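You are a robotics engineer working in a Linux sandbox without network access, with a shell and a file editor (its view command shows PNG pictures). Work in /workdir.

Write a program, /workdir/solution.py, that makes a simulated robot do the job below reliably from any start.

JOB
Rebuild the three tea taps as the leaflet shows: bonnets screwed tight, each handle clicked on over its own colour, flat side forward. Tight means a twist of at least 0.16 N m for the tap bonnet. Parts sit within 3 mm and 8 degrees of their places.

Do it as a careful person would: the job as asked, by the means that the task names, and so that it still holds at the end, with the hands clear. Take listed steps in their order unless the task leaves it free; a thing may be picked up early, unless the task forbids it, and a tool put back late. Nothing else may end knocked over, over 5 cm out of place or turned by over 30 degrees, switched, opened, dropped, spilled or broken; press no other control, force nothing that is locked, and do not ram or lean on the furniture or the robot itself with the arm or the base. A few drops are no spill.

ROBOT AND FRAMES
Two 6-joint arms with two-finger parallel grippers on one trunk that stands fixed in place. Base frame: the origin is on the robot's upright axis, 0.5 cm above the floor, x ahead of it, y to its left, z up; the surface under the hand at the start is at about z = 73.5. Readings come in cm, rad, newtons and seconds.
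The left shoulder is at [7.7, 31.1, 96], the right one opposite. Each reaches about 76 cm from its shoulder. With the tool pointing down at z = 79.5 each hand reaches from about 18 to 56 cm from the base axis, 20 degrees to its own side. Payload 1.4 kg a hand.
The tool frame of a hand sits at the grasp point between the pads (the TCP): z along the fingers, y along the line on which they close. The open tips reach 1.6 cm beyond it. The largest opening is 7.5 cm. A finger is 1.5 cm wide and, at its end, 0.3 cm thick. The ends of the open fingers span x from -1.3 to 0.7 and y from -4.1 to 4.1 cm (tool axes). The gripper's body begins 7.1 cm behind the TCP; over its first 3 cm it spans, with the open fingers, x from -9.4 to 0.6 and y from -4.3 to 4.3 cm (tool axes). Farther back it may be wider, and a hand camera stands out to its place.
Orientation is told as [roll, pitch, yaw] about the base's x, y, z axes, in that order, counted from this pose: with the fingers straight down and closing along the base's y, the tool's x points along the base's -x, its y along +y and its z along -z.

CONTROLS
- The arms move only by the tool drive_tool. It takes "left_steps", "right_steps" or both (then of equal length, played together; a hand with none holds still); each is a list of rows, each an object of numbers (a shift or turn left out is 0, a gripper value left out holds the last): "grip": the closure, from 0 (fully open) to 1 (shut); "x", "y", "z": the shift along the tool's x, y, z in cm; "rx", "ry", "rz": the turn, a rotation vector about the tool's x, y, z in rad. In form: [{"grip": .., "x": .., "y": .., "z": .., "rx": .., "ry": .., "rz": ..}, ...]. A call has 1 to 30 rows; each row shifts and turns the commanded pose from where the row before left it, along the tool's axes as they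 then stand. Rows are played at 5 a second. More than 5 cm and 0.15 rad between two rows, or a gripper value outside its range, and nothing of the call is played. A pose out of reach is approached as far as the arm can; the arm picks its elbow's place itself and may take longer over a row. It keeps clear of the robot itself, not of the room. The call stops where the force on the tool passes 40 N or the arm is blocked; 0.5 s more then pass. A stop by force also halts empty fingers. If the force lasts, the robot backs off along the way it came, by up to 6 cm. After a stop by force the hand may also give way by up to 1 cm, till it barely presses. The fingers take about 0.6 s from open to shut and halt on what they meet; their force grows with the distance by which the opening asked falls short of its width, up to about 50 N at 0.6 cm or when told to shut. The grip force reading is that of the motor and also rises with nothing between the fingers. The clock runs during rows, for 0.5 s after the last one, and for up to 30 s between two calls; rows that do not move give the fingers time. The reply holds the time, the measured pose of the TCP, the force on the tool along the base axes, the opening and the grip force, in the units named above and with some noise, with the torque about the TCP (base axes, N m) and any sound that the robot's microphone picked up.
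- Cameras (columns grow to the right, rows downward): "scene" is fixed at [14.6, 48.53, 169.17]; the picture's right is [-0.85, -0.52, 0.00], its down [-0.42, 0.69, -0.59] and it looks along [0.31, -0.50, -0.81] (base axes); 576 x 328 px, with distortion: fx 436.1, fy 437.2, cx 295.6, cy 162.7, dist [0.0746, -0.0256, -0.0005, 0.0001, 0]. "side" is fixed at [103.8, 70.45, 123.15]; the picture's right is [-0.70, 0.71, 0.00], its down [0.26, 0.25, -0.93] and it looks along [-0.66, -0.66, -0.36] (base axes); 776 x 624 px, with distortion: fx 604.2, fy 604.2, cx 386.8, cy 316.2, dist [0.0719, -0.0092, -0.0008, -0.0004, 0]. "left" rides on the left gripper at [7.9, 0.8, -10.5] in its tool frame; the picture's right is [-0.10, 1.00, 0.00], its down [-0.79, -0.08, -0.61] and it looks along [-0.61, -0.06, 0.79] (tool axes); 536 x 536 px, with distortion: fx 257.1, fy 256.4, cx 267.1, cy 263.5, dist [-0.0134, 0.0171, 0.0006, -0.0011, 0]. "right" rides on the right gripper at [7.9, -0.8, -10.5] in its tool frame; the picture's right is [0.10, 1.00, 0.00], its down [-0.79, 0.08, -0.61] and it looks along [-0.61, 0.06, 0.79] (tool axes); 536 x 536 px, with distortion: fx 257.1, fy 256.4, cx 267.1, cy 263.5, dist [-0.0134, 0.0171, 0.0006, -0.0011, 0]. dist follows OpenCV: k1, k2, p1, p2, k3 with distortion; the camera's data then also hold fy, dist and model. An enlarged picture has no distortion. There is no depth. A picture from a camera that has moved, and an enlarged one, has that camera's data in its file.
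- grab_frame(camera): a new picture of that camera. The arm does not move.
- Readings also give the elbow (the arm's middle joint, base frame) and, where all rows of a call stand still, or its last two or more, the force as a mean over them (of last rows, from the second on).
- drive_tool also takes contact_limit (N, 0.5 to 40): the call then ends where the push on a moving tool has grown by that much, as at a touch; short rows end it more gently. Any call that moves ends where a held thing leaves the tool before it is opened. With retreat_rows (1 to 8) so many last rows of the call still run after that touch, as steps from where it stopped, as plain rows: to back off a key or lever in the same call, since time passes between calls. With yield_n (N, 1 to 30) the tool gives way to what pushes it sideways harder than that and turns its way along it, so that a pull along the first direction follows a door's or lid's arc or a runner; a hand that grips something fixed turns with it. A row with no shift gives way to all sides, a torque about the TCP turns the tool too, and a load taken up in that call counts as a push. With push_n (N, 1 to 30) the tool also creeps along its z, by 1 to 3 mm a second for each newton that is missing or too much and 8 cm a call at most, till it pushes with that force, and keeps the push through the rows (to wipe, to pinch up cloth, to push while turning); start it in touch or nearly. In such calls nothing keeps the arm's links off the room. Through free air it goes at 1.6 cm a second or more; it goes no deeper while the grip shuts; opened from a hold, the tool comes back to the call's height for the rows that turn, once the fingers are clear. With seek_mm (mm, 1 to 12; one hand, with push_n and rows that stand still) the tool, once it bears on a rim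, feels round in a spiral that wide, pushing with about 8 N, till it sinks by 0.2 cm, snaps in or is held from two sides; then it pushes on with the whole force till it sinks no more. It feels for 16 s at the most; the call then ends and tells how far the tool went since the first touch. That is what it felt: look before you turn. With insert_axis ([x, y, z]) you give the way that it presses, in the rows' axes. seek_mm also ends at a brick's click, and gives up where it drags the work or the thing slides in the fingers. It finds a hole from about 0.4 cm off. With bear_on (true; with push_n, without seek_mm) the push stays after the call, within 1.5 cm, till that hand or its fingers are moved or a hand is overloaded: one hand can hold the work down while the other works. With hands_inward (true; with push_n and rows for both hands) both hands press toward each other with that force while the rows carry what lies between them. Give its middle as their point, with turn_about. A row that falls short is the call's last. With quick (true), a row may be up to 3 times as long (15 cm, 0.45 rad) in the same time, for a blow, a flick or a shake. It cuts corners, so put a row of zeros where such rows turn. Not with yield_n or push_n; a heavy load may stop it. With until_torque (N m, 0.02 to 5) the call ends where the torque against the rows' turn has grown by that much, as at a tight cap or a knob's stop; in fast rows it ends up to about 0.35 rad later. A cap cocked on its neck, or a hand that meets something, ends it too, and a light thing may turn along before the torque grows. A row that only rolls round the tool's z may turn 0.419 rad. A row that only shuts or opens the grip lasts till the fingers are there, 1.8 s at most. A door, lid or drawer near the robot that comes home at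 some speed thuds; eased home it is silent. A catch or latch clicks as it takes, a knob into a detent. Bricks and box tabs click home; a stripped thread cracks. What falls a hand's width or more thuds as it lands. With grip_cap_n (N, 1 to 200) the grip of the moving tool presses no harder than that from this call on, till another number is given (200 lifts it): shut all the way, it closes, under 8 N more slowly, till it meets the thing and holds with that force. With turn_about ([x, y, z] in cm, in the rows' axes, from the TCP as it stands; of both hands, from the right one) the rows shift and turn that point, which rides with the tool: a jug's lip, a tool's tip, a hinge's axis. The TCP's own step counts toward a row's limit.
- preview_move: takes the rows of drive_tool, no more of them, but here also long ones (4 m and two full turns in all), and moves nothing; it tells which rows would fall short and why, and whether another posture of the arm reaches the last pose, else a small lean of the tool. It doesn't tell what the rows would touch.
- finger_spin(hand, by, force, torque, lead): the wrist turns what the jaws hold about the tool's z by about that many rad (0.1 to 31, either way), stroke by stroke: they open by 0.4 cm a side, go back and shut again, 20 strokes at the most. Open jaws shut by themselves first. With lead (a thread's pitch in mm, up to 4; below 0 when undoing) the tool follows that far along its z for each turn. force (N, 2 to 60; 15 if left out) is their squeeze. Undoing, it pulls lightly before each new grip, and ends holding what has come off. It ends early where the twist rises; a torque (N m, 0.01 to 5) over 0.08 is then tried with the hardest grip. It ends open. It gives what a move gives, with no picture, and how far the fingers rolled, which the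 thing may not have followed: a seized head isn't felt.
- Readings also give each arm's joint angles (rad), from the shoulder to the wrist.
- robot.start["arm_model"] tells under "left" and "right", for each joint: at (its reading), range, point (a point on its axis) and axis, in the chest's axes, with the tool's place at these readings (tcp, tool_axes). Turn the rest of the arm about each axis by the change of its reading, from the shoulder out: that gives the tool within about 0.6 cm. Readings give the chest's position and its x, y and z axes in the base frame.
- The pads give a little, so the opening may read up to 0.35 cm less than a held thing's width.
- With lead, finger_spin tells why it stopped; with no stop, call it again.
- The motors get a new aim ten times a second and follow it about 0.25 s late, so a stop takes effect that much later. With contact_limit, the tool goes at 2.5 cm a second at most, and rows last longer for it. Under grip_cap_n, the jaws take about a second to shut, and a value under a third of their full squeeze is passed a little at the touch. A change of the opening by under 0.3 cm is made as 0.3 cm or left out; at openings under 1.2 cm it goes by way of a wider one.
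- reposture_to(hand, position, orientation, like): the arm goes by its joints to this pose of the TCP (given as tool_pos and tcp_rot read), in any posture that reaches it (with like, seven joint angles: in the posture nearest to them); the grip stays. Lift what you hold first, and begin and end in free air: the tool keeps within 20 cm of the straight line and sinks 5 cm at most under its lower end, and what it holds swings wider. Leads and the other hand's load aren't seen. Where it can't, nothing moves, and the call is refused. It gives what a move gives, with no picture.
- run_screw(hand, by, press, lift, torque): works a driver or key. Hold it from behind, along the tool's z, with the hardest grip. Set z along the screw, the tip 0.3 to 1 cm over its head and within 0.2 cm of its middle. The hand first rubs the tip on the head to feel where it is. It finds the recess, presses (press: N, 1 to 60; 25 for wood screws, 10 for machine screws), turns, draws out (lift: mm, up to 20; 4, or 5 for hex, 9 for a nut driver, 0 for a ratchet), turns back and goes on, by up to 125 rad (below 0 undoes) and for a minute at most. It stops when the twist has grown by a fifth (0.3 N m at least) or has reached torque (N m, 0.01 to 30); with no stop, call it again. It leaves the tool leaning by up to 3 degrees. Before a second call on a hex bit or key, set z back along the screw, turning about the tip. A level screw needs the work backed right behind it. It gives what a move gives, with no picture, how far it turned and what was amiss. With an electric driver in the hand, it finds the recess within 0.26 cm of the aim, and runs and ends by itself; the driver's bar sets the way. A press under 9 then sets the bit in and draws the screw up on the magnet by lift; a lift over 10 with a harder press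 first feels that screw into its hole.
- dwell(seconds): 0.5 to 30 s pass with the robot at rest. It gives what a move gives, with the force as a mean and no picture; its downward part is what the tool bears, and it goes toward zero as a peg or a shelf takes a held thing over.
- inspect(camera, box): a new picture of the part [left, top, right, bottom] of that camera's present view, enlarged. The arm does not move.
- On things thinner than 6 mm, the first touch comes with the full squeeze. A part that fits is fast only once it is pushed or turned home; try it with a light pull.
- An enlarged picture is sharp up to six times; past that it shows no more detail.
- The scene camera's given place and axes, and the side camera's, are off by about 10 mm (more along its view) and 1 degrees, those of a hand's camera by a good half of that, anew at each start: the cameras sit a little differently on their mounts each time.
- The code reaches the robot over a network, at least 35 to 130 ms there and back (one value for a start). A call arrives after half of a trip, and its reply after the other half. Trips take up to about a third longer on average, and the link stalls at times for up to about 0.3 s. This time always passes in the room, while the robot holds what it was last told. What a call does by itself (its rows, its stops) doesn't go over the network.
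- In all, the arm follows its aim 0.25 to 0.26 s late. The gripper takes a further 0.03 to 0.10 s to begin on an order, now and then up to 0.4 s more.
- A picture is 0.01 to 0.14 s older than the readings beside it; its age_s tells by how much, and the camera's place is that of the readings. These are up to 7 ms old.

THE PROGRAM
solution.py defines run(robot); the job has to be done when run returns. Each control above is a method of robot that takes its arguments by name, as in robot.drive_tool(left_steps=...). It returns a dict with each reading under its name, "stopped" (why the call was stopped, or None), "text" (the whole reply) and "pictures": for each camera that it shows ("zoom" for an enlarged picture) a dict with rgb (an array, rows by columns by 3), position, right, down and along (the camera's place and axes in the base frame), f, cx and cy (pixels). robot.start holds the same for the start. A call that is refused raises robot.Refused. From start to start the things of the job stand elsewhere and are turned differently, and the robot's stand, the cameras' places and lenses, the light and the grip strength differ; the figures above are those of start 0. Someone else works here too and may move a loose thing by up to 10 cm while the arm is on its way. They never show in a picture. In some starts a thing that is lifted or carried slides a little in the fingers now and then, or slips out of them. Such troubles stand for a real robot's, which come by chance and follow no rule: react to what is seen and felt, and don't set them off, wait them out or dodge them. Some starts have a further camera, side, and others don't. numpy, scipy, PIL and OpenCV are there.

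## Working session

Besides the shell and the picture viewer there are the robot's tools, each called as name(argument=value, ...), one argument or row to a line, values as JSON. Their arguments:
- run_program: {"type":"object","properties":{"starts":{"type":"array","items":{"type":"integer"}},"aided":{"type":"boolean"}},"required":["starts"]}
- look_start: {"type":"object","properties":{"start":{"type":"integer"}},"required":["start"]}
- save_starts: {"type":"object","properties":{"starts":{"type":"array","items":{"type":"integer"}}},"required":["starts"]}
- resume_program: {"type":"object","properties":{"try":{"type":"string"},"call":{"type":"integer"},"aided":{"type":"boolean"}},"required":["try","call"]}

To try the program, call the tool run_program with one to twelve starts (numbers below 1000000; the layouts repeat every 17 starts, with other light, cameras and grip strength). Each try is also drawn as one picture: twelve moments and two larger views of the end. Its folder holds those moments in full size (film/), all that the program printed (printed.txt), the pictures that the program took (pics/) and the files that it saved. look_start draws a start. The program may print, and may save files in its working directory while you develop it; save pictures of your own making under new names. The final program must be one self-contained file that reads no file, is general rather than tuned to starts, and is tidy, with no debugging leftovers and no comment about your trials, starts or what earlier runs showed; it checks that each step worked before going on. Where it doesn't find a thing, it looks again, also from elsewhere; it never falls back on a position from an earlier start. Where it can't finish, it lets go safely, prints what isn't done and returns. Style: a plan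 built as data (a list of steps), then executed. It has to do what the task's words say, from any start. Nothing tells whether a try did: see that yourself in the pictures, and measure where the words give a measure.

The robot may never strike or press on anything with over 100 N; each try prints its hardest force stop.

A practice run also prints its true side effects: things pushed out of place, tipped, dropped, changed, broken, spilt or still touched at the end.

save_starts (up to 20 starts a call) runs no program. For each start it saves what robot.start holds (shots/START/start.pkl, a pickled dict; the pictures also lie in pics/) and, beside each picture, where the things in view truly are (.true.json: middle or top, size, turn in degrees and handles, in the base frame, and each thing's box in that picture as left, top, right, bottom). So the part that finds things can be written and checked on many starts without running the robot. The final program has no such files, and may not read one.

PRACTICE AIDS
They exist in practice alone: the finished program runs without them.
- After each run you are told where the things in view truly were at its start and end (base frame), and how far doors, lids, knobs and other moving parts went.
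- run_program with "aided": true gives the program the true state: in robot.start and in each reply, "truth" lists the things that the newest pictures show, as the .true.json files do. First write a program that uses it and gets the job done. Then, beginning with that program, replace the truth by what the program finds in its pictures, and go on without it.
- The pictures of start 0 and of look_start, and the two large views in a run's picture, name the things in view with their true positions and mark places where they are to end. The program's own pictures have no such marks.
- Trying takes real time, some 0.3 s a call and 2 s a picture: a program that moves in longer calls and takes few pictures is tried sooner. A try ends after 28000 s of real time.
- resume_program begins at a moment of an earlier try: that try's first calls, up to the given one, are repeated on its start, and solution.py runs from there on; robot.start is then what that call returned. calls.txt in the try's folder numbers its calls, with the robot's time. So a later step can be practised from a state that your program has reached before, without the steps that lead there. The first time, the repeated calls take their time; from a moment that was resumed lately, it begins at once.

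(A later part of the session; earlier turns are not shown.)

run_program(
  starts=[224,225,226,227,228,229,230,231,232,233],
  aided=false,
)

```text
start 224: the program ran to its end; ended at 1642 s after 1535 calls; force stops 0; side effects: none; picture: runs/056_start224/film.png
truly, at the start (base frame, cm): rubber seat plug middle [42.5, 34.6, 76.4], turned -90.0 degrees; white stem middle [48.5, 34.7, 77.1], turned -90.0 degrees; steel spring middle [54.5, 34.7, 76.4], turned -90.0 degrees; rubber seat plug middle [42.5, 29.1, 76.4], turned -90.0 degrees; white stem middle [48.5, 29.2, 77.1], turned -90.0 degrees; steel spring middle [54.5, 29.2, 76.4], turned -90.0 degrees; rubber seat plug middle [42.5, 23.6, 76.4], turned -90.0 degrees; white stem middle [48.5, 23.7, 77.1], turned -90.0 degrees; steel spring middle [54.5, 23.7, 76.4], turned -90.0 degrees; tap bonnet middle [55.1, -22.3, 76.5], turned -52.0 degrees; red tap handle middle [66.0, -20.8, 78.2], turned -52.0 degrees; tap bonnet middle [58.5, -26.7, 76.5], turned -52.0 degrees; yellow tap handle middle [69.3, -25.1, 78.2], turned -52.0 degrees; tap bonnet middle [61.8, -31.0, 76.5], turned -52.0 degrees; green tap handle middle [62.6, -16.5, 78.2], turned -52.0 degrees; kitchen roll middle [53.5, 54.5, 85.7], turned -83.0 degrees
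truly, at the end (base frame, cm): rubber seat plug middle [51.3, -5.8, 82.2], turned -163.0 degrees; white stem middle [51.3, -5.8, 84.9], turned -143.0 degrees; steel spring middle [49.0, 13.2, 84.5], turned -104.0 degrees; rubber seat plug middle [50.1, 3.7, 82.3], turned -125.0 degrees; white stem middle [50.2, 3.7, 84.9], turned -157.0 degrees; steel spring middle [51.4, -5.8, 84.5], turned -133.0 degrees; rubber seat plug middle [49.0, 13.1, 82.2], turned -103.0 degrees; white stem middle [49.0, 13.1, 84.9], turned -103.0 degrees; steel spring middle [50.1, 3.7, 84.6], turned -111.0 degrees; tap bonnet middle [49.0, 13.1, 84.6], turned -4.0 degrees; red tap handle middle [49.0, 13.1, 89.3], turned -83.0 degrees; tap bonnet middle [50.1, 3.7, 84.6], turned -14.0 degrees; yellow tap handle middle [50.1, 3.7, 89.3], turned -83.0 degrees; tap bonnet middle [51.3, -5.8, 84.6], turned 7.0 degrees; green tap handle middle [51.3, -5.8, 89.3], turned -83.0 degrees; blue drain board middle [48.5, 29.2, 74.8], turned -90.0 degrees

start 225: the program ran to its end; ended at 1519 s after 1492 calls; force stops 0; side effects: none; picture: runs/056_start225/film.png
truly, at the start (base frame, cm): rubber seat plug middle [44.4, 37.3, 76.4], turned -79.0 degrees; white stem middle [50.3, 38.4, 77.1], turned -79.0 degrees; steel spring middle [56.2, 39.6, 76.4], turned -79.0 degrees; rubber seat plug middle [45.5, 31.9, 76.4], turned -79.0 degrees; white stem middle [51.4, 33.0, 77.1], turned -79.0 degrees; steel spring middle [57.2, 34.2, 76.4], turned -79.0 degrees; rubber seat plug middle [46.5, 26.5, 76.4], turned -79.0 degrees; white stem middle [52.4, 27.6, 77.1], turned -79.0 degrees; steel spring middle [58.3, 28.8, 76.4], turned -79.0 degrees; tap bonnet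 middle [43.3, -18.2, 76.5], turned -71.0 degrees; red tap handle middle [54.0, -20.3, 78.2], turned -71.0 degrees; tap bonnet middle [45.1, -23.4, 76.5], turned -71.0 degrees; yellow tap handle middle [55.9, -25.5, 78.2], turned -71.0 degrees; tap bonnet middle [46.9, -28.6, 76.5], turned -71.0 degrees; green tap handle middle [52.2, -15.1, 78.2], turned -71.0 degrees; kitchen roll middle [54.7, 55.2, 85.7], turned -83.0 degrees
truly, at the end (base frame, cm): rubber seat plug middle [49.9, 13.9, 82.2], turned -113.0 degrees; white stem middle [49.9, 13.9, 84.9], turned -113.0 degrees; steel spring middle [49.9, 13.9, 84.5], turned -103.0 degrees; rubber seat plug middle [50.9, 4.5, 82.2], turned -123.0 degrees; white stem middle [51.0, 4.4, 84.9], turned -127.0 degrees; steel spring middle [52.1, -5.0, 84.6], turned -133.0 degrees; rubber seat plug middle [52.0, -5.0, 82.3], turned -104.0 degrees; white stem middle [52.1, -5.0, 84.9], turned -123.0 degrees; steel spring middle [51.0, 4.4, 84.6], turned -123.0 degrees; tap bonnet middle [49.9, 13.9, 84.6], turned -34.0 degrees; red tap handle middle [49.9, 13.9, 89.3], turned -83.0 degrees; tap bonnet middle [52.0, -5.0, 84.6], turned -53.0 degrees; yellow tap handle middle [51.0, 4.5, 89.3], turned -83.0 degrees; tap bonnet middle [51.0, 4.5, 84.6], turned 9.0 degrees; green tap handle middle [52.0, -5.0, 89.3], turned -83.0 degrees; blue drain board middle [51.3, 33.0, 74.8], turned -79.0 degrees

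start 226: the program ran to its end; ended at 1693 s after 1597 calls; force stops 0; side effects: none; picture: runs/056_start226/film.png
truly, at the start (base frame, cm): rubber seat plug middle [47.6, 31.9, 77.0], turned -85.0 degrees; white stem middle [53.5, 32.4, 77.7], turned -85.0 degrees; steel spring middle [59.5, 33.0, 77.0], turned -85.0 degrees; rubber seat plug middle [48.1, 26.4, 77.0], turned -85.0 degrees; white stem middle [54.0, 27.0, 77.7], turned -85.0 degrees; rubber seat plug middle [48.6, 20.9, 77.0], turned -85.0 degrees; white stem middle [54.6, 21.5, 77.7], turned -85.0 degrees; tap bonnet middle [42.3, -24.4, 77.1], turned -100.0 degrees; red tap handle middle [50.7, -31.4, 78.8], turned -100.0 degrees; tap bonnet middle [41.4, -29.8, 77.1], turned -100.0 degrees; yellow tap handle middle [49.8, -36.8, 78.8], turned -100.0 degrees; tap bonnet middle [40.5, -35.2, 77.1], turned -100.0 degrees; green tap handle middle [51.7, -26.0, 78.8], turned -100.0 degrees; kitchen roll middle [55.3, 48.6, 86.3], turned -87.0 degrees; blue peg board middle [46.3, -30.6, 75.7], turned -100.0 degrees; box of nitrile gloves middle [62.2, -51.2, 78.1], turned 3.0 degrees
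truly, at the end (base frame, cm): rubber seat plug middle [48.2, 7.6, 82.8], turned -118.0 degrees; white stem middle [48.8, -2.0, 85.5], turned -139.0 degrees; steel spring middle [48.2, 7.5, 85.1], turned -107.0 degrees; rubber seat plug middle [48.8, -1.9, 82.8], turned -116.0 degrees; white stem middle [49.3, -11.4, 85.5], turned -126.0 degrees; rubber seat plug middle [49.4, -11.4, 82.9], turned -112.0 degrees; white stem middle [48.3, 7.6, 85.5], turned -23.0 degrees; tap bonnet middle [48.2, 7.6, 85.2], turned -96.0 degrees; red tap handle middle [48.2, 7.6, 89.9], turned -86.0 degrees; tap bonnet middle [48.8, -1.9, 85.2], turned -96.0 degrees; yellow tap handle middle [48.8, -1.9, 89.9], turned -87.0 degrees; tap bonnet middle [49.3, -11.4, 85.2], turned -79.0 degrees; green tap handle middle [49.3, -11.4, 89.9], turned -87.0 degrees; blue peg board middle [46.3, -30.7, 75.7], turned -100.0 degrees; kitchen roll middle [55.3, 48.6, 86.3], turned -87.0 degrees; blue drain board middle [54.0, 27.0, 75.4], turned -85.0 degrees

start 227: the program ran to its end; ended at 2205 s after 1812 calls; force stops 0; side effects: none; picture: runs/056_start227/film.png
truly, at the start (base frame, cm): rubber seat plug middle [38.6, 32.7, 76.4], turned -70.0 degrees; white stem middle [44.3, 34.7, 77.0], turned -70.0 degrees; steel spring middle [49.9, 36.7, 76.4], turned -70.0 degrees; rubber seat plug middle [40.4, 27.5, 76.4], turned -70.0 degrees; white stem middle [46.1, 29.5, 77.0], turned -70.0 degrees; steel spring middle [51.7, 31.5, 76.4], turned -70.0 degrees; rubber seat plug middle [42.3, 22.3, 76.4], turned -70.0 degrees; white stem middle [47.9, 24.3, 77.0], turned -70.0 degrees; steel spring middle [53.6, 26.4, 76.4], turned -70.0 degrees; tap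 bonnet middle [44.8, -21.1, 76.5], turned -93.0 degrees; red tap handle middle [54.0, -27.0, 78.2], turned -93.0 degrees; tap bonnet middle [44.5, -26.6, 76.5], turned -93.0 degrees; yellow tap handle middle [53.8, -32.5, 78.2], turned -93.0 degrees; tap bonnet middle [44.3, -32.1, 76.5], turned -93.0 degrees; green tap handle middle [54.3, -21.5, 78.2], turned -93.0 degrees; kitchen roll middle [55.3, 50.3, 85.7], turned -87.0 degrees
truly, at the end (base frame, cm): rubber seat plug middle [48.1, 9.5, 82.2], turned -99.0 degrees; white stem middle [48.1, 9.4, 84.8], turned -77.0 degrees; steel spring middle [48.1, 9.4, 84.5], turned -137.0 degrees; rubber seat plug middle [48.6, -0.1, 82.2], turned -72.0 degrees; white stem middle [49.5, 7.6, 75.5], turned -125.0 degrees; steel spring middle [49.6, 7.6, 75.5], turned -55.0 degrees; rubber seat plug middle [49.1, -9.6, 82.2], turned -97.0 degrees; white stem middle [49.1, -9.6, 84.8], turned -108.0 degrees; steel spring middle [49.1, -9.6, 84.5], turned -127.0 degrees; tap bonnet middle [48.1, 9.4, 84.5], turned -89.0 degrees; red tap handle middle [48.1, 9.4, 89.3], turned -87.0 degrees; tap bonnet middle [47.5, 2.5, 76.2], turned 63.0 degrees; yellow tap handle middle [53.7, -32.5, 78.2], turned -92.0 degrees; tap bonnet middle [49.1, -9.6, 84.5], turned -34.0 degrees; green tap handle middle [49.1, -9.6, 89.3], turned -87.0 degrees; blue drain board middle [46.1, 29.5, 74.8], turned -70.0 degrees
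Giving up on a step: no stem for the yellow tap is to be found
Not done: fit yellow bonnet
Not done: tighten yellow bonnet
Not done: fit yellow handle
Not done: click yellow handle

start 228: the program ran to its end; ended at 1701 s after 1601 calls; force stops 0; side effects: none; picture: runs/056_start228/film.png
truly, at the start (base frame, cm): rubber seat plug middle [34.0, 33.2, 75.3], turned -86.0 degrees; white stem middle [40.0, 33.6, 75.9], turned -86.0 degrees; steel spring middle [45.9, 34.1, 75.3], turned -86.0 degrees; rubber seat plug middle [34.4, 27.7, 75.3], turned -86.0 degrees; white stem middle [40.4, 28.2, 75.9], turned -86.0 degrees; steel spring middle [46.3, 28.6, 75.3], turned -86.0 degrees; rubber seat plug middle [34.8, 22.2, 75.3], turned -86.0 degrees; white stem middle [40.8, 22.7, 75.9], turned -86.0 degrees; steel spring middle [46.7, 23.1, 75.3], turned -86.0 degrees; tap bonnet middle [51.5, -17.7, 75.4], turned -82.0 degrees; red tap handle middle [61.7, -21.8, 77.1], turned -82.0 degrees; tap bonnet middle [52.3, -23.2, 75.4], turned -82.0 degrees; yellow tap handle middle [62.5, -27.3, 77.1], turned -82.0 degrees; tap bonnet middle [53.1, -28.6, 75.4], turned -82.0 degrees; green tap handle middle [60.9, -16.4, 77.1], turned -82.0 degrees; blue drain board middle [40.4, 28.2, 73.7], turned -86.0 degrees
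truly, at the end (base frame, cm): rubber seat plug middle [52.5, 1.6, 81.1], turned 173.0 degrees; white stem middle [51.8, 11.1, 83.7], turned -125.0 degrees; steel spring middle [51.7, 11.1, 83.4], turned -153.0 degrees; rubber seat plug middle [51.7, 11.0, 81.1], turned -115.0 degrees; white stem middle [52.5, 1.6, 83.7], turned -133.0 degrees; steel spring middle [52.6, 1.7, 83.4], turned -91.0 degrees; rubber seat plug middle [53.3, -8.0, 81.1], turned -124.0 degrees; white stem middle [53.3, -7.9, 83.7], turned -67.0 degrees; steel spring middle [53.4, -7.9, 83.4], turned -105.0 degrees; tap bonnet middle [53.3, -7.9, 83.4], turned -79.0 degrees; red tap handle middle [51.7, 11.0, 88.1], turned -85.0 degrees; tap bonnet middle [52.5, 1.6, 83.4], turned -83.0 degrees; yellow tap handle middle [52.5, 1.6, 88.1], turned -86.0 degrees; tap bonnet middle [51.7, 11.0, 83.4], turned -50.0 degrees; green tap handle middle [53.3, -7.9, 88.1], turned -85.0 degrees; blue drain board middle [40.3, 28.2, 73.7], turned -86.0 degrees

start 229: the program ran to its end; ended at 1706 s after 1495 calls; force stops 0; side effects: none; picture: runs/056_start229/film.png
truly, at the start (base frame, cm): rubber seat plug middle [41.1, 36.1, 76.5], turned -106.0 degrees; white stem middle [46.8, 34.4, 77.2], turned -106.0 degrees; steel spring middle [52.6, 32.7, 76.5], turned -106.0 degrees; rubber seat plug middle [39.5, 30.8, 76.5], turned -106.0 degrees; white stem middle [45.3, 29.1, 77.2], turned -106.0 degrees; steel spring middle [51.0, 27.4, 76.5], turned -106.0 degrees; rubber seat plug middle [38.0, 25.5, 76.5], turned -106.0 degrees; white stem middle [43.7, 23.8, 77.2], turned -106.0 degrees; steel spring middle [49.5, 22.1, 76.5], turned -106.0 degrees; tap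 bonnet middle [55.1, -19.9, 76.6], turned -79.0 degrees; red tap handle middle [65.5, -23.4, 78.3], turned -79.0 degrees; tap bonnet middle [56.2, -25.3, 76.6], turned -79.0 degrees; yellow tap handle middle [66.6, -28.8, 78.3], turned -79.0 degrees; tap bonnet middle [57.3, -30.7, 76.6], turned -79.0 degrees; green tap handle middle [64.4, -18.0, 78.3], turned -79.0 degrees; kitchen roll middle [55.2, 49.3, 85.8], turned -86.0 degrees
truly, at the end (base frame, cm): rubber seat plug middle [48.8, -1.2, 82.3], turned -163.0 degrees; white stem middle [49.5, -10.7, 85.0], turned 176.0 degrees; steel spring middle [48.2, 8.2, 84.6], turned -116.0 degrees; rubber seat plug middle [48.3, 8.3, 82.3], turned -132.0 degrees; white stem middle [48.9, -1.2, 85.0], turned -143.0 degrees; steel spring middle [49.5, -10.8, 84.6], turned -157.0 degrees; rubber seat plug middle [49.5, -10.7, 82.3], turned -131.0 degrees; white stem middle [48.3, 8.3, 85.0], turned -126.0 degrees; steel spring middle [48.9, -1.2, 84.6], turned -137.0 degrees; tap bonnet middle [49.5, -10.7, 84.6], turned -67.0 degrees; red tap handle middle [48.3, 8.3, 89.4], turned -86.0 degrees; tap bonnet middle [48.3, 8.3, 84.6], turned -38.0 degrees; yellow tap handle middle [48.9, -1.2, 89.4], turned -86.0 degrees; tap bonnet middle [48.9, -1.2, 84.7], turned -27.0 degrees; green tap handle middle [49.5, -10.7, 89.4], turned -87.0 degrees; blue drain board middle [45.3, 29.1, 74.9], turned -106.0 degrees

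start 230: the program ran to its end; ended at 1609 s after 1583 calls; force stops 0; side effects: none; picture: runs/056_start230/film.png
truly, at the start (base frame, cm): rubber seat plug middle [39.2, 31.5, 76.1], turned -89.0 degrees; white stem middle [45.2, 31.6, 76.7], turned -89.0 degrees; steel spring middle [51.2, 31.8, 76.1], turned -89.0 degrees; rubber seat plug middle [39.3, 26.0, 76.1], turned -89.0 degrees; white stem middle [45.3, 26.1, 76.7], turned -89.0 degrees; steel spring middle [51.3, 26.3, 76.1], turned -89.0 degrees; rubber seat plug middle [39.4, 20.5, 76.1], turned -89.0 degrees; white stem middle [45.4, 20.6, 76.7], turned -89.0 degrees; steel spring middle [51.4, 20.8, 76.1], turned -89.0 degrees; tap bonnet middle [53.0, -23.0, 76.2], turned -96.0 degrees; red tap handle middle [61.8, -29.5, 77.9], turned -96.0 degrees; tap bonnet middle [52.4, -28.5, 76.2], turned -96.0 degrees; yellow tap handle middle [61.3, -34.9, 77.9], turned -96.0 degrees; tap bonnet middle [51.8, -33.9, 76.2], turned -96.0 degrees; green tap handle middle [62.4, -24.0, 77.9], turned -96.0 degrees; blue drain board middle [45.3, 26.1, 74.5], turned -89.0 degrees
truly, at the end (base frame, cm): rubber seat plug middle [49.9, 8.2, 81.9], turned -118.0 degrees; white stem middle [49.9, 8.2, 84.5], turned -114.0 degrees; steel spring middle [50.0, 8.2, 84.2], turned -106.0 degrees; rubber seat plug middle [50.3, -1.3, 81.9], turned -90.0 degrees; white stem middle [50.2, -1.2, 84.5], turned -118.0 degrees; steel spring middle [50.6, -10.8, 84.2], turned -127.0 degrees; rubber seat plug middle [50.7, -10.8, 81.9], turned -114.0 degrees; white stem middle [50.7, -10.8, 84.5], turned -102.0 degrees; steel spring middle [50.2, -1.3, 84.2], turned -115.0 degrees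; tap bonnet middle [50.6, -10.8, 84.2], turned -69.0 degrees; red tap handle middle [49.9, 8.2, 89.0], turned -88.0 degrees; tap bonnet middle [49.9, 8.2, 84.2], turned -32.0 degrees; yellow tap handle middle [50.3, -1.3, 89.0], turned -87.0 degrees; tap bonnet middle [50.3, -1.3, 84.2], turned -50.0 degrees; green tap handle middle [50.6, -10.8, 89.0], turned -88.0 degrees; blue drain board middle [45.3, 26.1, 74.5], turned -89.0 degrees

start 231: the program ran to its end; ended at 1568 s after 1549 calls; force stops 0; side effects: none; picture: runs/056_start231/film.png
truly, at the start (base frame, cm): rubber seat plug middle [52.2, 29.7, 75.2], turned -102.0 degrees; white stem middle [58.0, 28.5, 75.8], turned -102.0 degrees; steel spring middle [63.9, 27.3, 75.2], turned -102.0 degrees; rubber seat plug middle [51.1, 24.3, 75.2], turned -102.0 degrees; white stem middle [56.9, 23.1, 75.8], turned -102.0 degrees; steel spring middle [62.8, 21.9, 75.2], turned -102.0 degrees; rubber seat plug middle [50.0, 18.9, 75.2], turned -102.0 degrees; white stem middle [55.8, 17.7, 75.8], turned -102.0 degrees; steel spring middle [61.7, 16.6, 75.2], turned -102.0 degrees; tap bonnet middle [42.5, -26.3, 75.3], turned -115.0 degrees; red tap handle middle [48.7, -35.4, 77.0], turned -115.0 degrees; tap bonnet middle [40.1, -31.3, 75.3], turned -115.0 degrees; yellow tap handle middle [46.4, -40.3, 77.0], turned -115.0 degrees; tap bonnet middle [37.8, -36.3, 75.3], turned -115.0 degrees; green tap handle middle [51.1, -30.4, 77.0], turned -115.0 degrees; blue peg board middle [44.6, -33.5, 73.9], turned -115.0 degrees
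truly, at the end (base frame, cm): rubber seat plug middle [50.5, -13.1, 81.0], turned -152.0 degrees; white stem middle [50.5, -13.2, 83.6], turned -154.0 degrees; steel spring middle [51.3, 5.9, 83.3], turned -113.0 degrees; rubber seat plug middle [50.9, -3.6, 81.0], turned -131.0 degrees; white stem middle [50.9, -3.7, 83.6], turned -129.0 degrees; steel spring middle [50.5, -13.2, 83.3], turned -143.0 degrees; rubber seat plug middle [51.3, 5.9, 81.0], turned -121.0 degrees; white stem middle [51.3, 5.9, 83.6], turned -129.0 degrees; steel spring middle [51.0, -3.7, 83.3], turned -136.0 degrees; tap bonnet middle [51.3, 5.9, 83.3], turned -117.0 degrees; red tap handle middle [51.3, 5.9, 88.1], turned -92.0 degrees; tap bonnet middle [50.9, -3.6, 83.3], turned -103.0 degrees; yellow tap handle middle [50.9, -3.6, 88.1], turned -93.0 degrees; tap bonnet middle [50.5, -13.1, 83.3], turned -89.0 degrees; green tap handle middle [50.5, -13.1, 88.1], turned -93.0 degrees; blue peg board middle [44.6, -33.5, 73.9], turned -115.0 degrees

start 232: the program ran to its end; ended at 1497 s after 1421 calls; force stops 0; side effects: none; picture: runs/056_start232/film.png
truly, at the start (base frame, cm): rubber seat plug middle [54.9, 26.5, 75.2], turned -97.0 degrees; white stem middle [60.9, 25.8, 75.9], turned -97.0 degrees; steel spring middle [66.9, 25.1, 75.2], turned -97.0 degrees; rubber seat plug middle [54.3, 21.0, 75.2], turned -97.0 degrees; white stem middle [60.3, 20.3, 75.9], turned -97.0 degrees; steel spring middle [66.2, 19.6, 75.2], turned -97.0 degrees; rubber seat plug middle [53.7, 15.6, 75.2], turned -97.0 degrees; white stem middle [59.6, 14.9, 75.9], turned -97.0 degrees; steel spring middle [65.6, 14.2, 75.2], turned -97.0 degrees; tap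 bonnet middle [41.5, -29.1, 75.3], turned -113.0 degrees; red tap handle middle [48.1, -37.9, 77.0], turned -113.0 degrees; tap bonnet middle [39.4, -34.2, 75.3], turned -113.0 degrees; yellow tap handle middle [46.0, -42.9, 77.0], turned -113.0 degrees; tap bonnet middle [37.2, -39.2, 75.3], turned -113.0 degrees; green tap handle middle [50.3, -32.8, 77.0], turned -113.0 degrees; blue peg board middle [44.0, -36.1, 73.9], turned -113.0 degrees
truly, at the end (base frame, cm): rubber seat plug middle [49.7, -15.8, 81.0], turned -147.0 degrees; white stem middle [49.6, -15.7, 83.7], turned -144.0 degrees; steel spring middle [49.6, -15.7, 83.3], turned -144.0 degrees; rubber seat plug middle [50.3, -6.2, 81.0], turned -124.0 degrees; white stem middle [50.3, -6.3, 83.7], turned -120.0 degrees; steel spring middle [50.4, -6.3, 83.3], turned -143.0 degrees; rubber seat plug middle [51.0, 3.3, 81.0], turned -118.0 degrees; tap bonnet middle [51.0, 3.3, 83.4], turned -91.0 degrees; red tap handle middle [51.0, 3.3, 88.1], turned -94.0 degrees; tap bonnet middle [50.3, -6.2, 83.4], turned -90.0 degrees; yellow tap handle middle [50.3, -6.2, 88.1], turned -95.0 degrees; tap bonnet middle [49.6, -15.7, 83.4], turned -91.0 degrees; green tap handle middle [49.6, -15.7, 88.1], turned -94.0 degrees; blue peg board middle [43.9, -36.1, 73.9], turned -113.0 degrees; kitchen roll middle [63.4, 43.0, 84.5], turned -94.0 degrees; box of nitrile gloves middle [57.2, -56.8, 76.3], turned -4.0 degrees

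start 233: the program ran to its end; ended at 2060 s after 1857 calls; force stops 0; side effects: none; picture: runs/056_start233/film.png
truly, at the start (base frame, cm): rubber seat plug middle [53.2, 30.0, 75.5], turned -73.0 degrees; white stem middle [58.9, 31.8, 76.1], turned -73.0 degrees; steel spring middle [64.7, 33.6, 75.5], turned -73.0 degrees; rubber seat plug middle [54.9, 24.8, 75.5], turned -73.0 degrees; white stem middle [60.6, 26.6, 76.1], turned -73.0 degrees; steel spring middle [66.3, 28.4, 75.5], turned -73.0 degrees; rubber seat plug middle [56.5, 19.5, 75.5], turned -73.0 degrees; white stem middle [62.2, 21.3, 76.1], turned -73.0 degrees; steel spring middle [68.0, 23.1, 75.5], turned -73.0 degrees; tap bonnet middle [37.6, -25.7, 75.6], turned -89.0 degrees; red tap handle middle [47.2, -31.1, 77.3], turned -89.0 degrees; tap bonnet middle [37.7, -31.2, 75.6], turned -89.0 degrees; yellow tap handle middle [47.2, -36.6, 77.3], turned -89.0 degrees; tap bonnet middle [37.7, -36.7, 75.6], turned -89.0 degrees; green tap handle middle [47.1, -25.6, 77.3], turned -89.0 degrees; blue peg board middle [42.7, -31.1, 74.2], turned -89.0 degrees
truly, at the end (base frame, cm): rubber seat plug middle [50.5, -2.7, 81.3], turned -114.0 degrees; white stem middle [50.5, -2.7, 84.0], turned 166.0 degrees; steel spring middle [50.4, 6.7, 83.6], turned 146.0 degrees; rubber seat plug middle [50.6, -12.2, 81.3], turned -117.0 degrees; white stem middle [50.7, -12.3, 83.9], turned -163.0 degrees; steel spring middle [50.7, -12.2, 83.6], turned -126.0 degrees; rubber seat plug middle [50.3, 6.8, 81.3], turned -96.0 degrees; steel spring middle [50.5, -2.8, 83.6], turned -12.0 degrees; tap bonnet middle [50.3, 6.8, 83.6], turned -109.0 degrees; red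 tap handle middle [50.3, 6.8, 88.4], turned -88.0 degrees; tap bonnet middle [50.5, -2.7, 83.6], turned -114.0 degrees; yellow tap handle middle [50.5, -2.7, 88.4], turned -89.0 degrees; tap bonnet middle [50.7, -12.2, 83.6], turned -51.0 degrees; green tap handle middle [50.7, -12.2, 88.4], turned -89.0 degrees; blue peg board middle [42.6, -31.1, 74.2], turned -89.0 degrees; kitchen roll middle [58.8, 47.5, 84.8], turned -89.0 degrees
```

View /workdir/runs/056_start227/film.png

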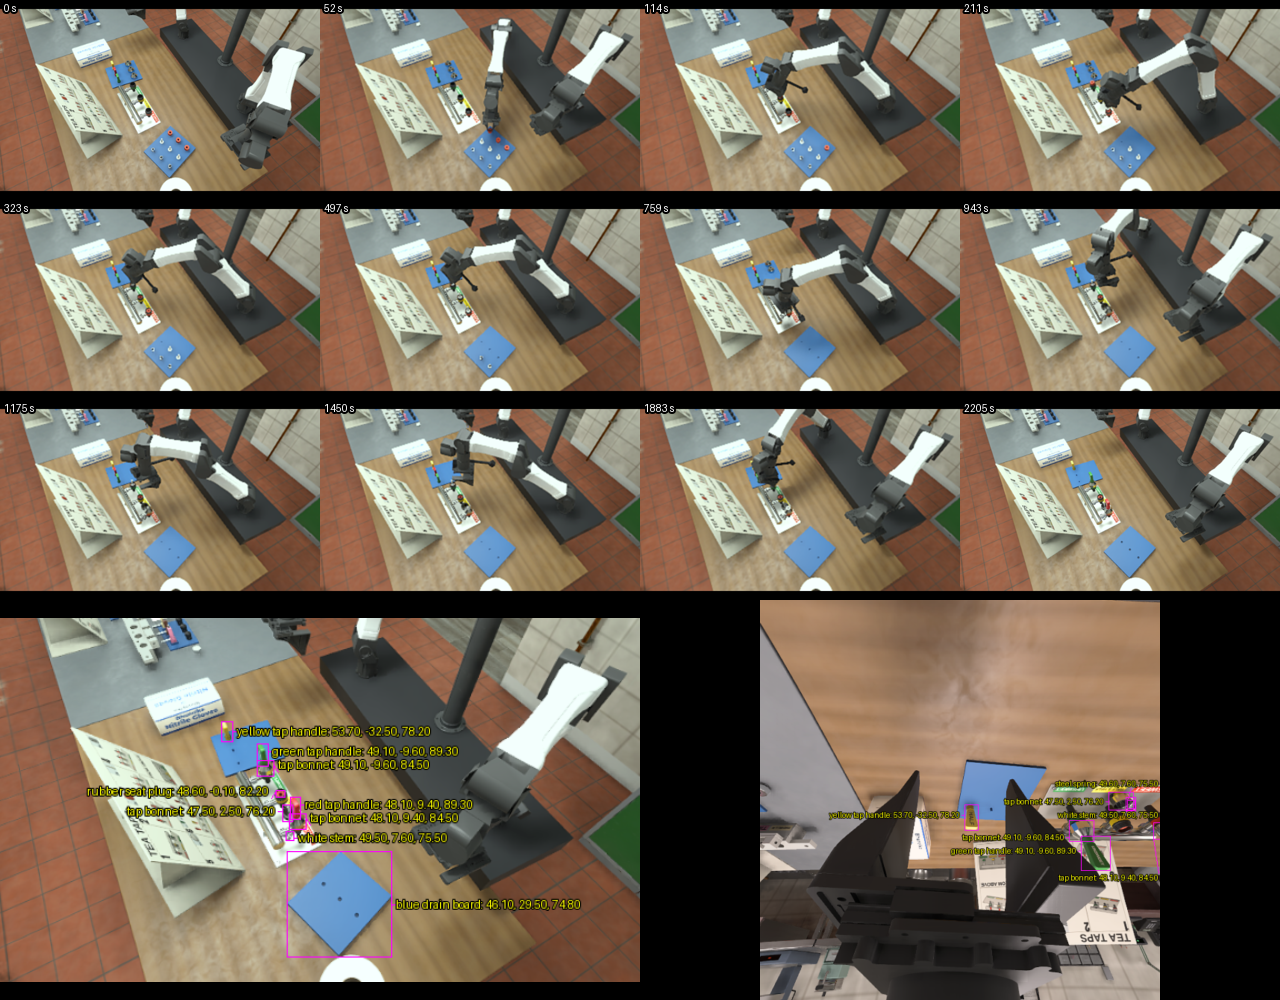

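View /workdir/runs/056_start233/film.png

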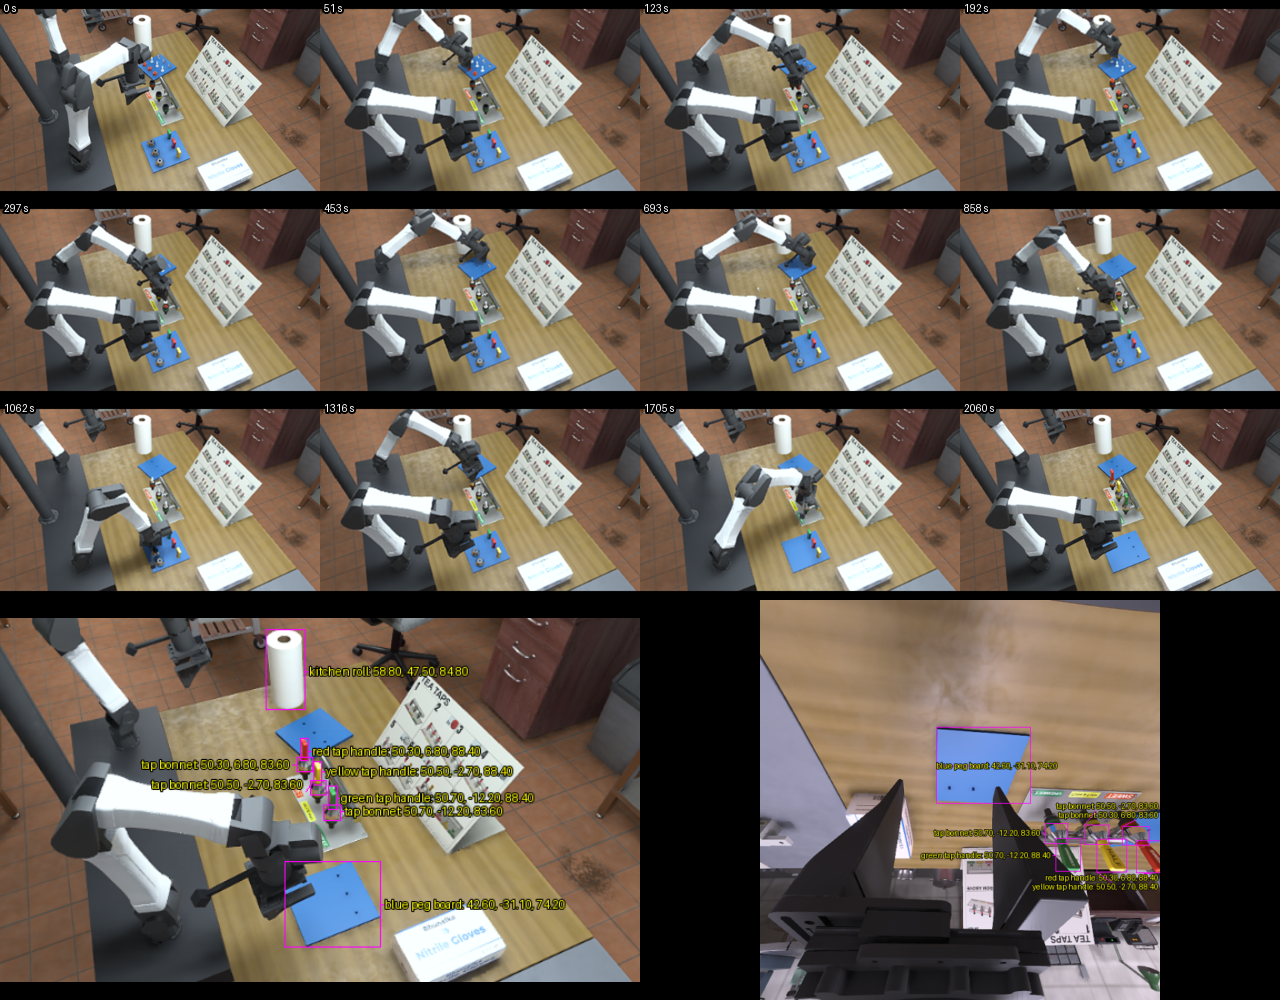

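```bash
cd /workdir; cat dev/z.py; ls runs/056_start227; ls runs/056_start227/pics | wc -l; ls runs/056_start227/pics | sed -n '1,6p;$p'; for s in 224 225 226 227 228 229 230 231 232 233; do echo $s $(grep -c dwell runs/056_start$s/calls.txt) $(grep -c reposture runs/056_start$s/calls.txt) $(grep -c inspect runs/056_start$s/calls.txt); done
```

```text
"""z.py RUN idx... : montage of a run's own zoom pictures"""
import sys,glob,cv2,numpy as np
run=glob.glob('/workdir/runs/'+sys.argv[1].replace('_','_start'))[0]
have=sorted(int(p.split('/')[-1].split('_')[0]) for p in glob.glob(run+'/pics/*_zoom.png'))
ims=[]
for x in sys.argv[2:]:
    i=min(h for h in have if h>=int(x))
    im=cv2.imread(f'{run}/pics/{i:03d}_zoom.png');s=300/max(im.shape[:2]);im=cv2.resize(im,None,fx=s,fy=s,interpolation=cv2.INTER_AREA)
    c=np.zeros((300,300,3),np.uint8);c[:im.shape[0],:im.shape[1]]=im[:300,:300]
    cv2.putText(c,str(i),(4,18),0,0.6,(0,255,255),2);ims.append(c)
while len(ims)%5: ims.append(np.zeros_like(ims[0]))
cv2.imwrite('/workdir/tmp/a.png',np.vstack([np.hstack(ims[i:i+5]) for i in range(0,len(ims),5)]))
calls.txt
film
film.png
pics
printed.txt
solution.py
1106
000_left.json
000_left.png
000_right.json
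000_right.png
000_scene.json
000_scene.png
999_zoom.png
224 45 57 335
225 44 55 338
226 49 60 354
227 35 170 549
228 46 55 347
229 49 59 347
230 45 53 352
231 45 53 345
232 43 53 340
233 47 67 405
```

```bash
cd /workdir; ls runs/056_start227/pics | grep zoom.png | sort -n | sed -n '1,5p;$p'; awk '$2>860 && $2<1190' runs/056_start227/calls.txt | awk '{printf "%s:%d%s ", $1,$2,substr($4,1,2)}'; echo
```

```text
004_zoom.png
007_zoom.png
011_zoom.png
017_zoom.png
021_zoom.png
1867_zoom.png
813:860dr 814:860in 815:861dr 816:863dr 817:864dw 818:865dr 819:867dr 820:868dr 821:869dr 822:870dr 823:871dr 824:873dr 825:874dr 826:875dr 827:876dr 828:877dr 829:877in 830:878in 831:882re 832:888dr 833:888re 834:892dr 835:892in 836:894dr 837:894in 838:894in 839:896dr 840:897dr 841:897in 842:899dr 843:900dr 844:901dw 845:903dr 846:904re 847:909dr 848:909in 849:910in 850:910in 851:913dr 852:914dr 853:914in 854:917dr 855:919dw 856:920dr 857:921dr 858:921dr 859:922dr 860:923dr 861:925dr 862:926re 863:929dr 864:929in 865:929in 866:942re 867:943dr 868:943in 869:944in 870:945in 871:950re 872:956dr 873:956in 874:957dr 875:957in 876:958in 877:960dr 878:960in 879:961dr 880:962dr 881:963dw 882:965dr 883:966re 884:972dr 885:972in 886:972in 887:973in 888:983dr 889:984dr 890:985dr 891:986dr 892:988dr 893:988in 894:989re 895:996dr 896:997re 897:1004dr 898:1005dr 899:1005in 900:1005in 901:1013re 902:1014dr 903:1015in 904:1015in 905:1017re 906:1019dr 907:1019in 908:1020in 909:1022re 910:1024dr 911:1025in 912:1025in 913:1027re 914:1030dr 915:1030in 916:1030in 917:1033re 918:1035dr 919:1035in 920:1036in 921:1038re 922:1040dr 923:1040in 924:1040in 925:1042re 926:1046dr 927:1046in 928:1046in 929:1048re 930:1053dr 931:1053in 932:1053in 933:1055re 934:1058dr 935:1058in 936:1059in 937:1060re 938:1063dr 939:1063in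 940:1063in 941:1065re 942:1067dr 943:1068in 944:1068in 945:1070re 946:1073dr 947:1074in 948:1074in 949:1076re 950:1080dr 951:1080in 952:1080in 953:1082re 954:1084dr 955:1084in 956:1085in 957:1086re 958:1089dr 959:1089in 960:1089in 961:1091re 962:1095dr 963:1095in 964:1095in 965:1097re 966:1102dr 967:1102in 968:1102in 969:1104re 970:1108dr 971:1108in 972:1108in 973:1110re 974:1115dr 975:1115in 976:1115in 977:1117re 978:1120dr 979:1120in 980:1120in 981:1122re 982:1125dr 983:1125in 984:1125in 985:1127re 986:1130dr 987:1130in 988:1130in 989:1132in 990:1137re 991:1143dr 992:1145dr 993:1145in 994:1147dr 995:1147in 996:1148dr 997:1149dr 998:1150dr 999:1150in 1000:1151in 1001:1152dr 1002:1152dr 1003:1155dr 1004:1155dr 1005:1156dr 1006:1156in 1007:1158re 1008:1164dr 1009:1166dr 1010:1166in 1011:1166in 1012:1174re 1013:1175dr 1014:1176in 1015:1176in 1016:1178re 1017:1180dr 1018:1180in 1019:1181in 1020:1182re 1021:1186dr 1022:1186in 1023:1186in 1024:1188re 
```

```bash
cd /workdir; python3 - <<'E'
import glob,subprocess
run='runs/056_start227'
have=sorted(int(p.split('/')[-1].split('_')[0]) for p in glob.glob(run+'/pics/*_zoom.png'))
calls=[int(l.split()[0]) for l in open(run+'/calls.txt') if 'inspect' in l]
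print(len(have),len(calls))
m=dict(zip(calls,have))
sel=[m[c] for c in calls if 829<=c<=900]
print([(c,m[c]) for c in calls if 829<=c<=900])
subprocess.run(['python3','dev/z.py','056_227',*map(str,sel)])
E
```

```text
549 549
[(829, 881), (830, 882), (835, 888), (837, 890), (838, 891), (841, 894), (848, 901), (849, 902), (850, 903), (853, 906), (864, 917), (865, 918), (868, 922), (869, 923), (870, 924), (873, 927), (875, 929), (876, 930), (878, 932), (885, 939), (886, 940), (887, 941), (893, 947), (899, 954), (900, 955)]
```

View /workdir/tmp/a.png

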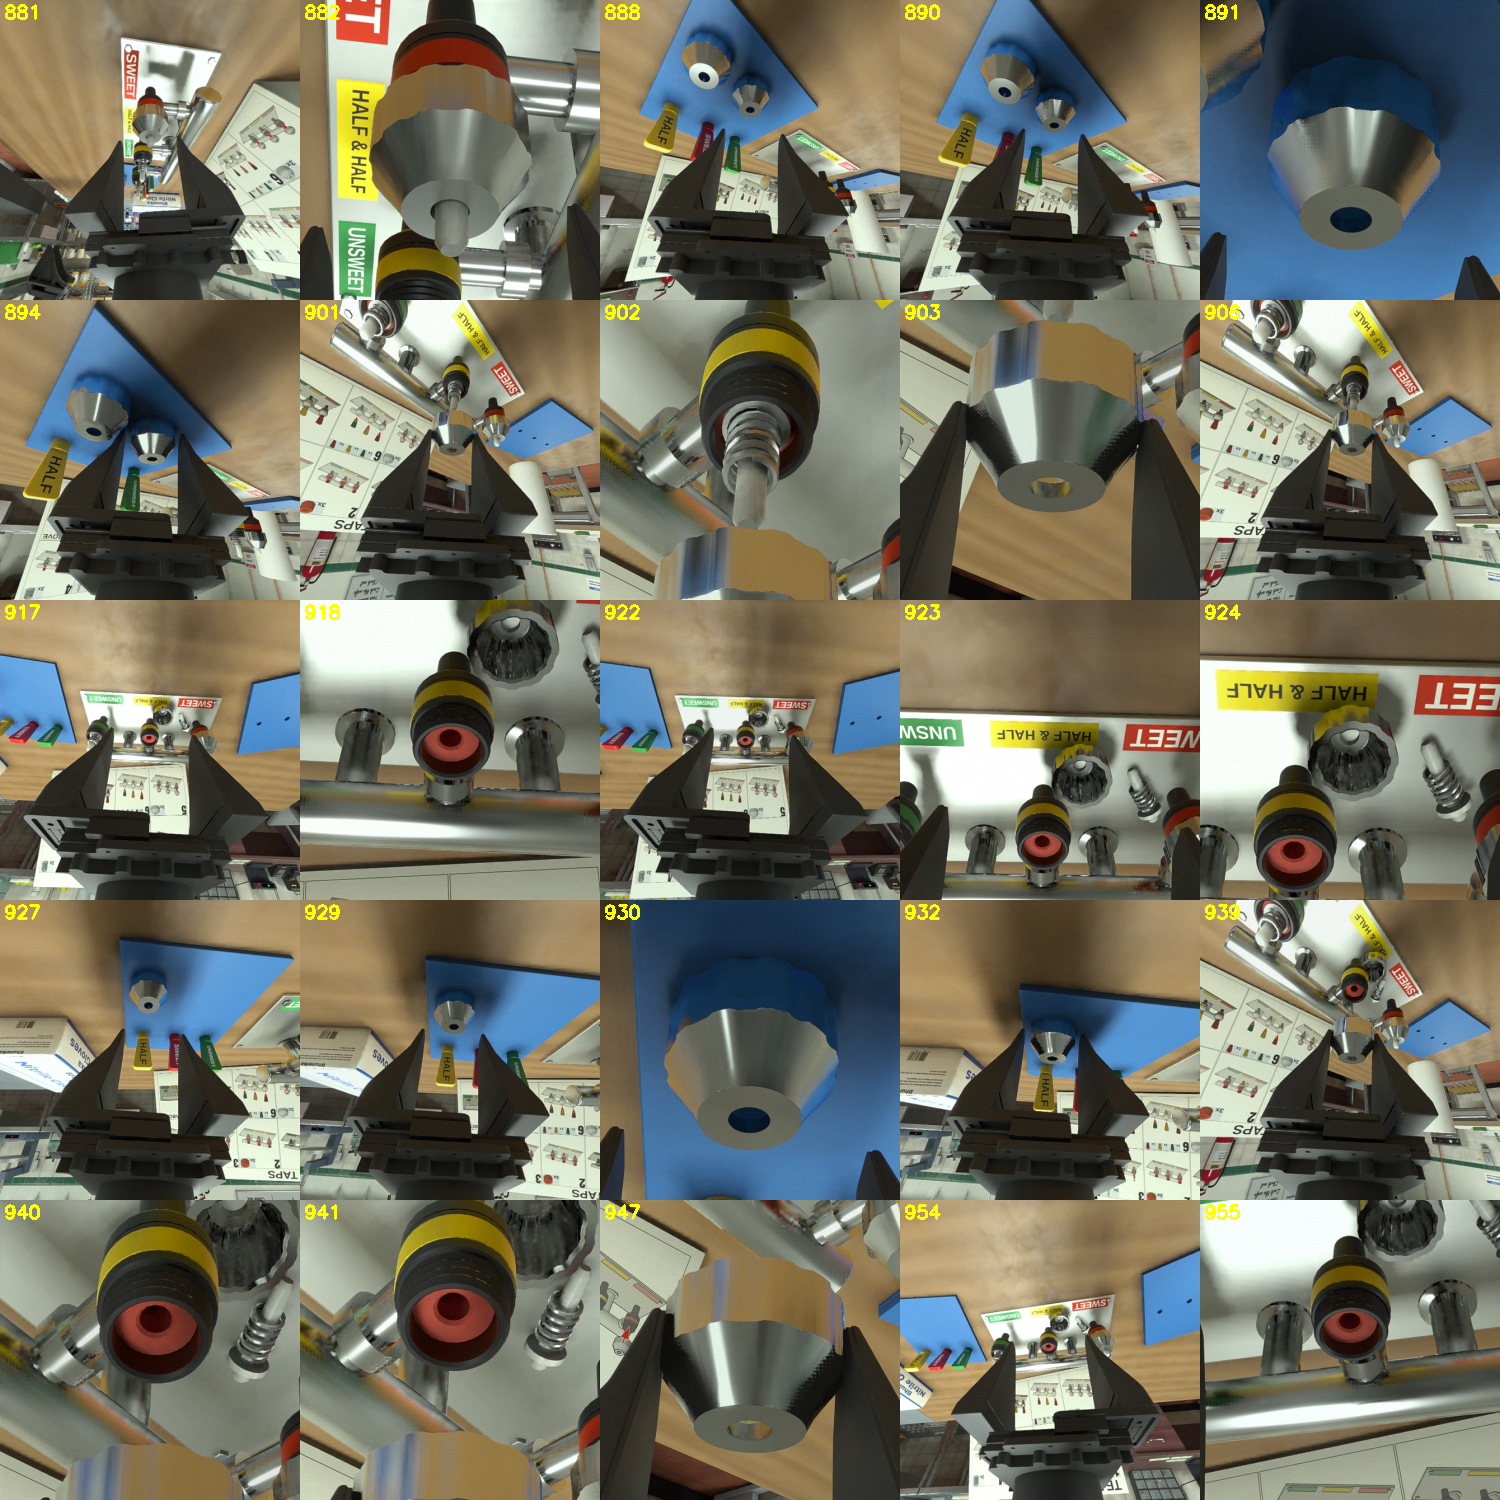

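```bash
cd /workdir; grep -h "examine.*bonnet \(left\|right\)" runs/055_start414/out.txt | head -3; python3 - <<'E'
import glob,re
n=0
for f in sorted(glob.glob('runs/0[2-5]*/out.txt')):
    r=f.split('/')[1]
    if int(r[:3]) not in (22,23,24,30,31,32,40,41,42,46,47,55): continue
    n+=1
    L=open(f).read().split('\n');fresh=False
    for i,l in enumerate(L):
        if 'closed' in l: fresh=True
        m=re.match(r'\s*examine (\d+) (\w+) (left|right) (\S+) (\d+) moved \[(.*?)\]',l)
        if m and fresh:
            fresh=False
            d=[float(x) for x in m[6].replace(',',' ').split()]
            if d[2]<-0.33:
                nxt=next((x for x in L[i:] if 'TROUBLE' in x or 'STEP' in x),'')
                print(r,m[1],m[2],d,'->',nxt[:60])
        if 'slipped' in l: print('   ',r,l[:70],'(before any look)' if fresh else '(AFTER LOOK)')
print(n)
E
```

```text
   examine 707 bonnet right 0.46 477 moved [-0.03 -0.03 -0.02] [ 0.26 -0.17  0.01] alt 0 TRUE [48.2, 8.9, 92.3] tilt 2 yaw -87.0 d [-0.1  0.8  0.8]
   examine 716 bonnet right 0.45 476 moved [-0. -0.  0.] [-0.02  0.05  0.  ] alt 0 TRUE [48.2, 9.5, 90.6] tilt 1 yaw -87.0 d [-0.1  0.9  0.9]
   examine 741 bonnet right 0.40 393 moved [0.04 0.06 0.  ] [-0.03  0.1  -0.  ] alt 0 TRUE [48.1, 9.4, 85.8] tilt 0 yaw -85.0 d [-0.1  0.8  0.9]
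    022_start112 TROUBLE 652 the spring slipped out of the fingers (AFTER LOOK)
    022_start113 TROUBLE 1041 the bonnet slipped out of the fingers (before any look)
023_start123 1206 handle [-0.09, -0.06, -0.35] -> STEP 24 call 1230 click handle green attempt 0
023_start124 525 bonnet [0.17, -0.12, -0.34] -> STEP 14 call 547 tighten bonnet red attempt 0
    023_start126 TROUBLE 1226 the handle slipped out of the fingers (before any look)
    023_start127 TROUBLE 472 the bonnet slipped out of the fingers (before any look)
023_start127 505 bonnet [0.05, 0.03, -0.66] -> STEP 14 call 530 tighten bonnet red attempt 0
024_start129 1098 stem [-0.17, -0.03, -0.58] -> TROUBLE 1345 the stem does not go into the yellow tap
    030_start304 TROUBLE 756 the bonnet slipped out of the fingers (before any look)
    030_start310 TROUBLE 143 the plug slipped out of the fingers (before any look)
    030_start310 TROUBLE 619 the bonnet slipped out of the fingers (before any look)
031_start312 516 bonnet [0.19, 0.23, -0.4] -> STEP 14 call 551 tighten bonnet red attempt 0
031_start313 1225 handle [0.32, 0.15, -0.46] -> STEP 21 call 1245 fit handle yellow attempt 0
    031_start314 TROUBLE 989 the spring slipped out of the fingers (AFTER LOOK)
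    032_start330 TROUBLE 39 the plug slipped out of the fingers (before any look)
    040_start346 TROUBLE 623 the bonnet slipped out of the fingers (before any look)
041_start349 449 spring [-0.16, 0.17, -0.35] -> STEP 11 call 502 fit spring yellow attempt 0
    041_start350 TROUBLE 170 the stem slipped out of the fingers (before any look)
    042_start366 TROUBLE 1260 the handle slipped out of the fingers (before any look)
    046_start360 TROUBLE 176 the plug slipped out of the fingers (before any look)
    047_start377 TROUBLE 1114 the bonnet slipped out of the fingers (before any look)
    055_start416 TROUBLE 870 the bonnet slipped out of the fingers (before any look)
    055_start423 TROUBLE 922 the bonnet slipped out of the fingers (before any look)
128
```

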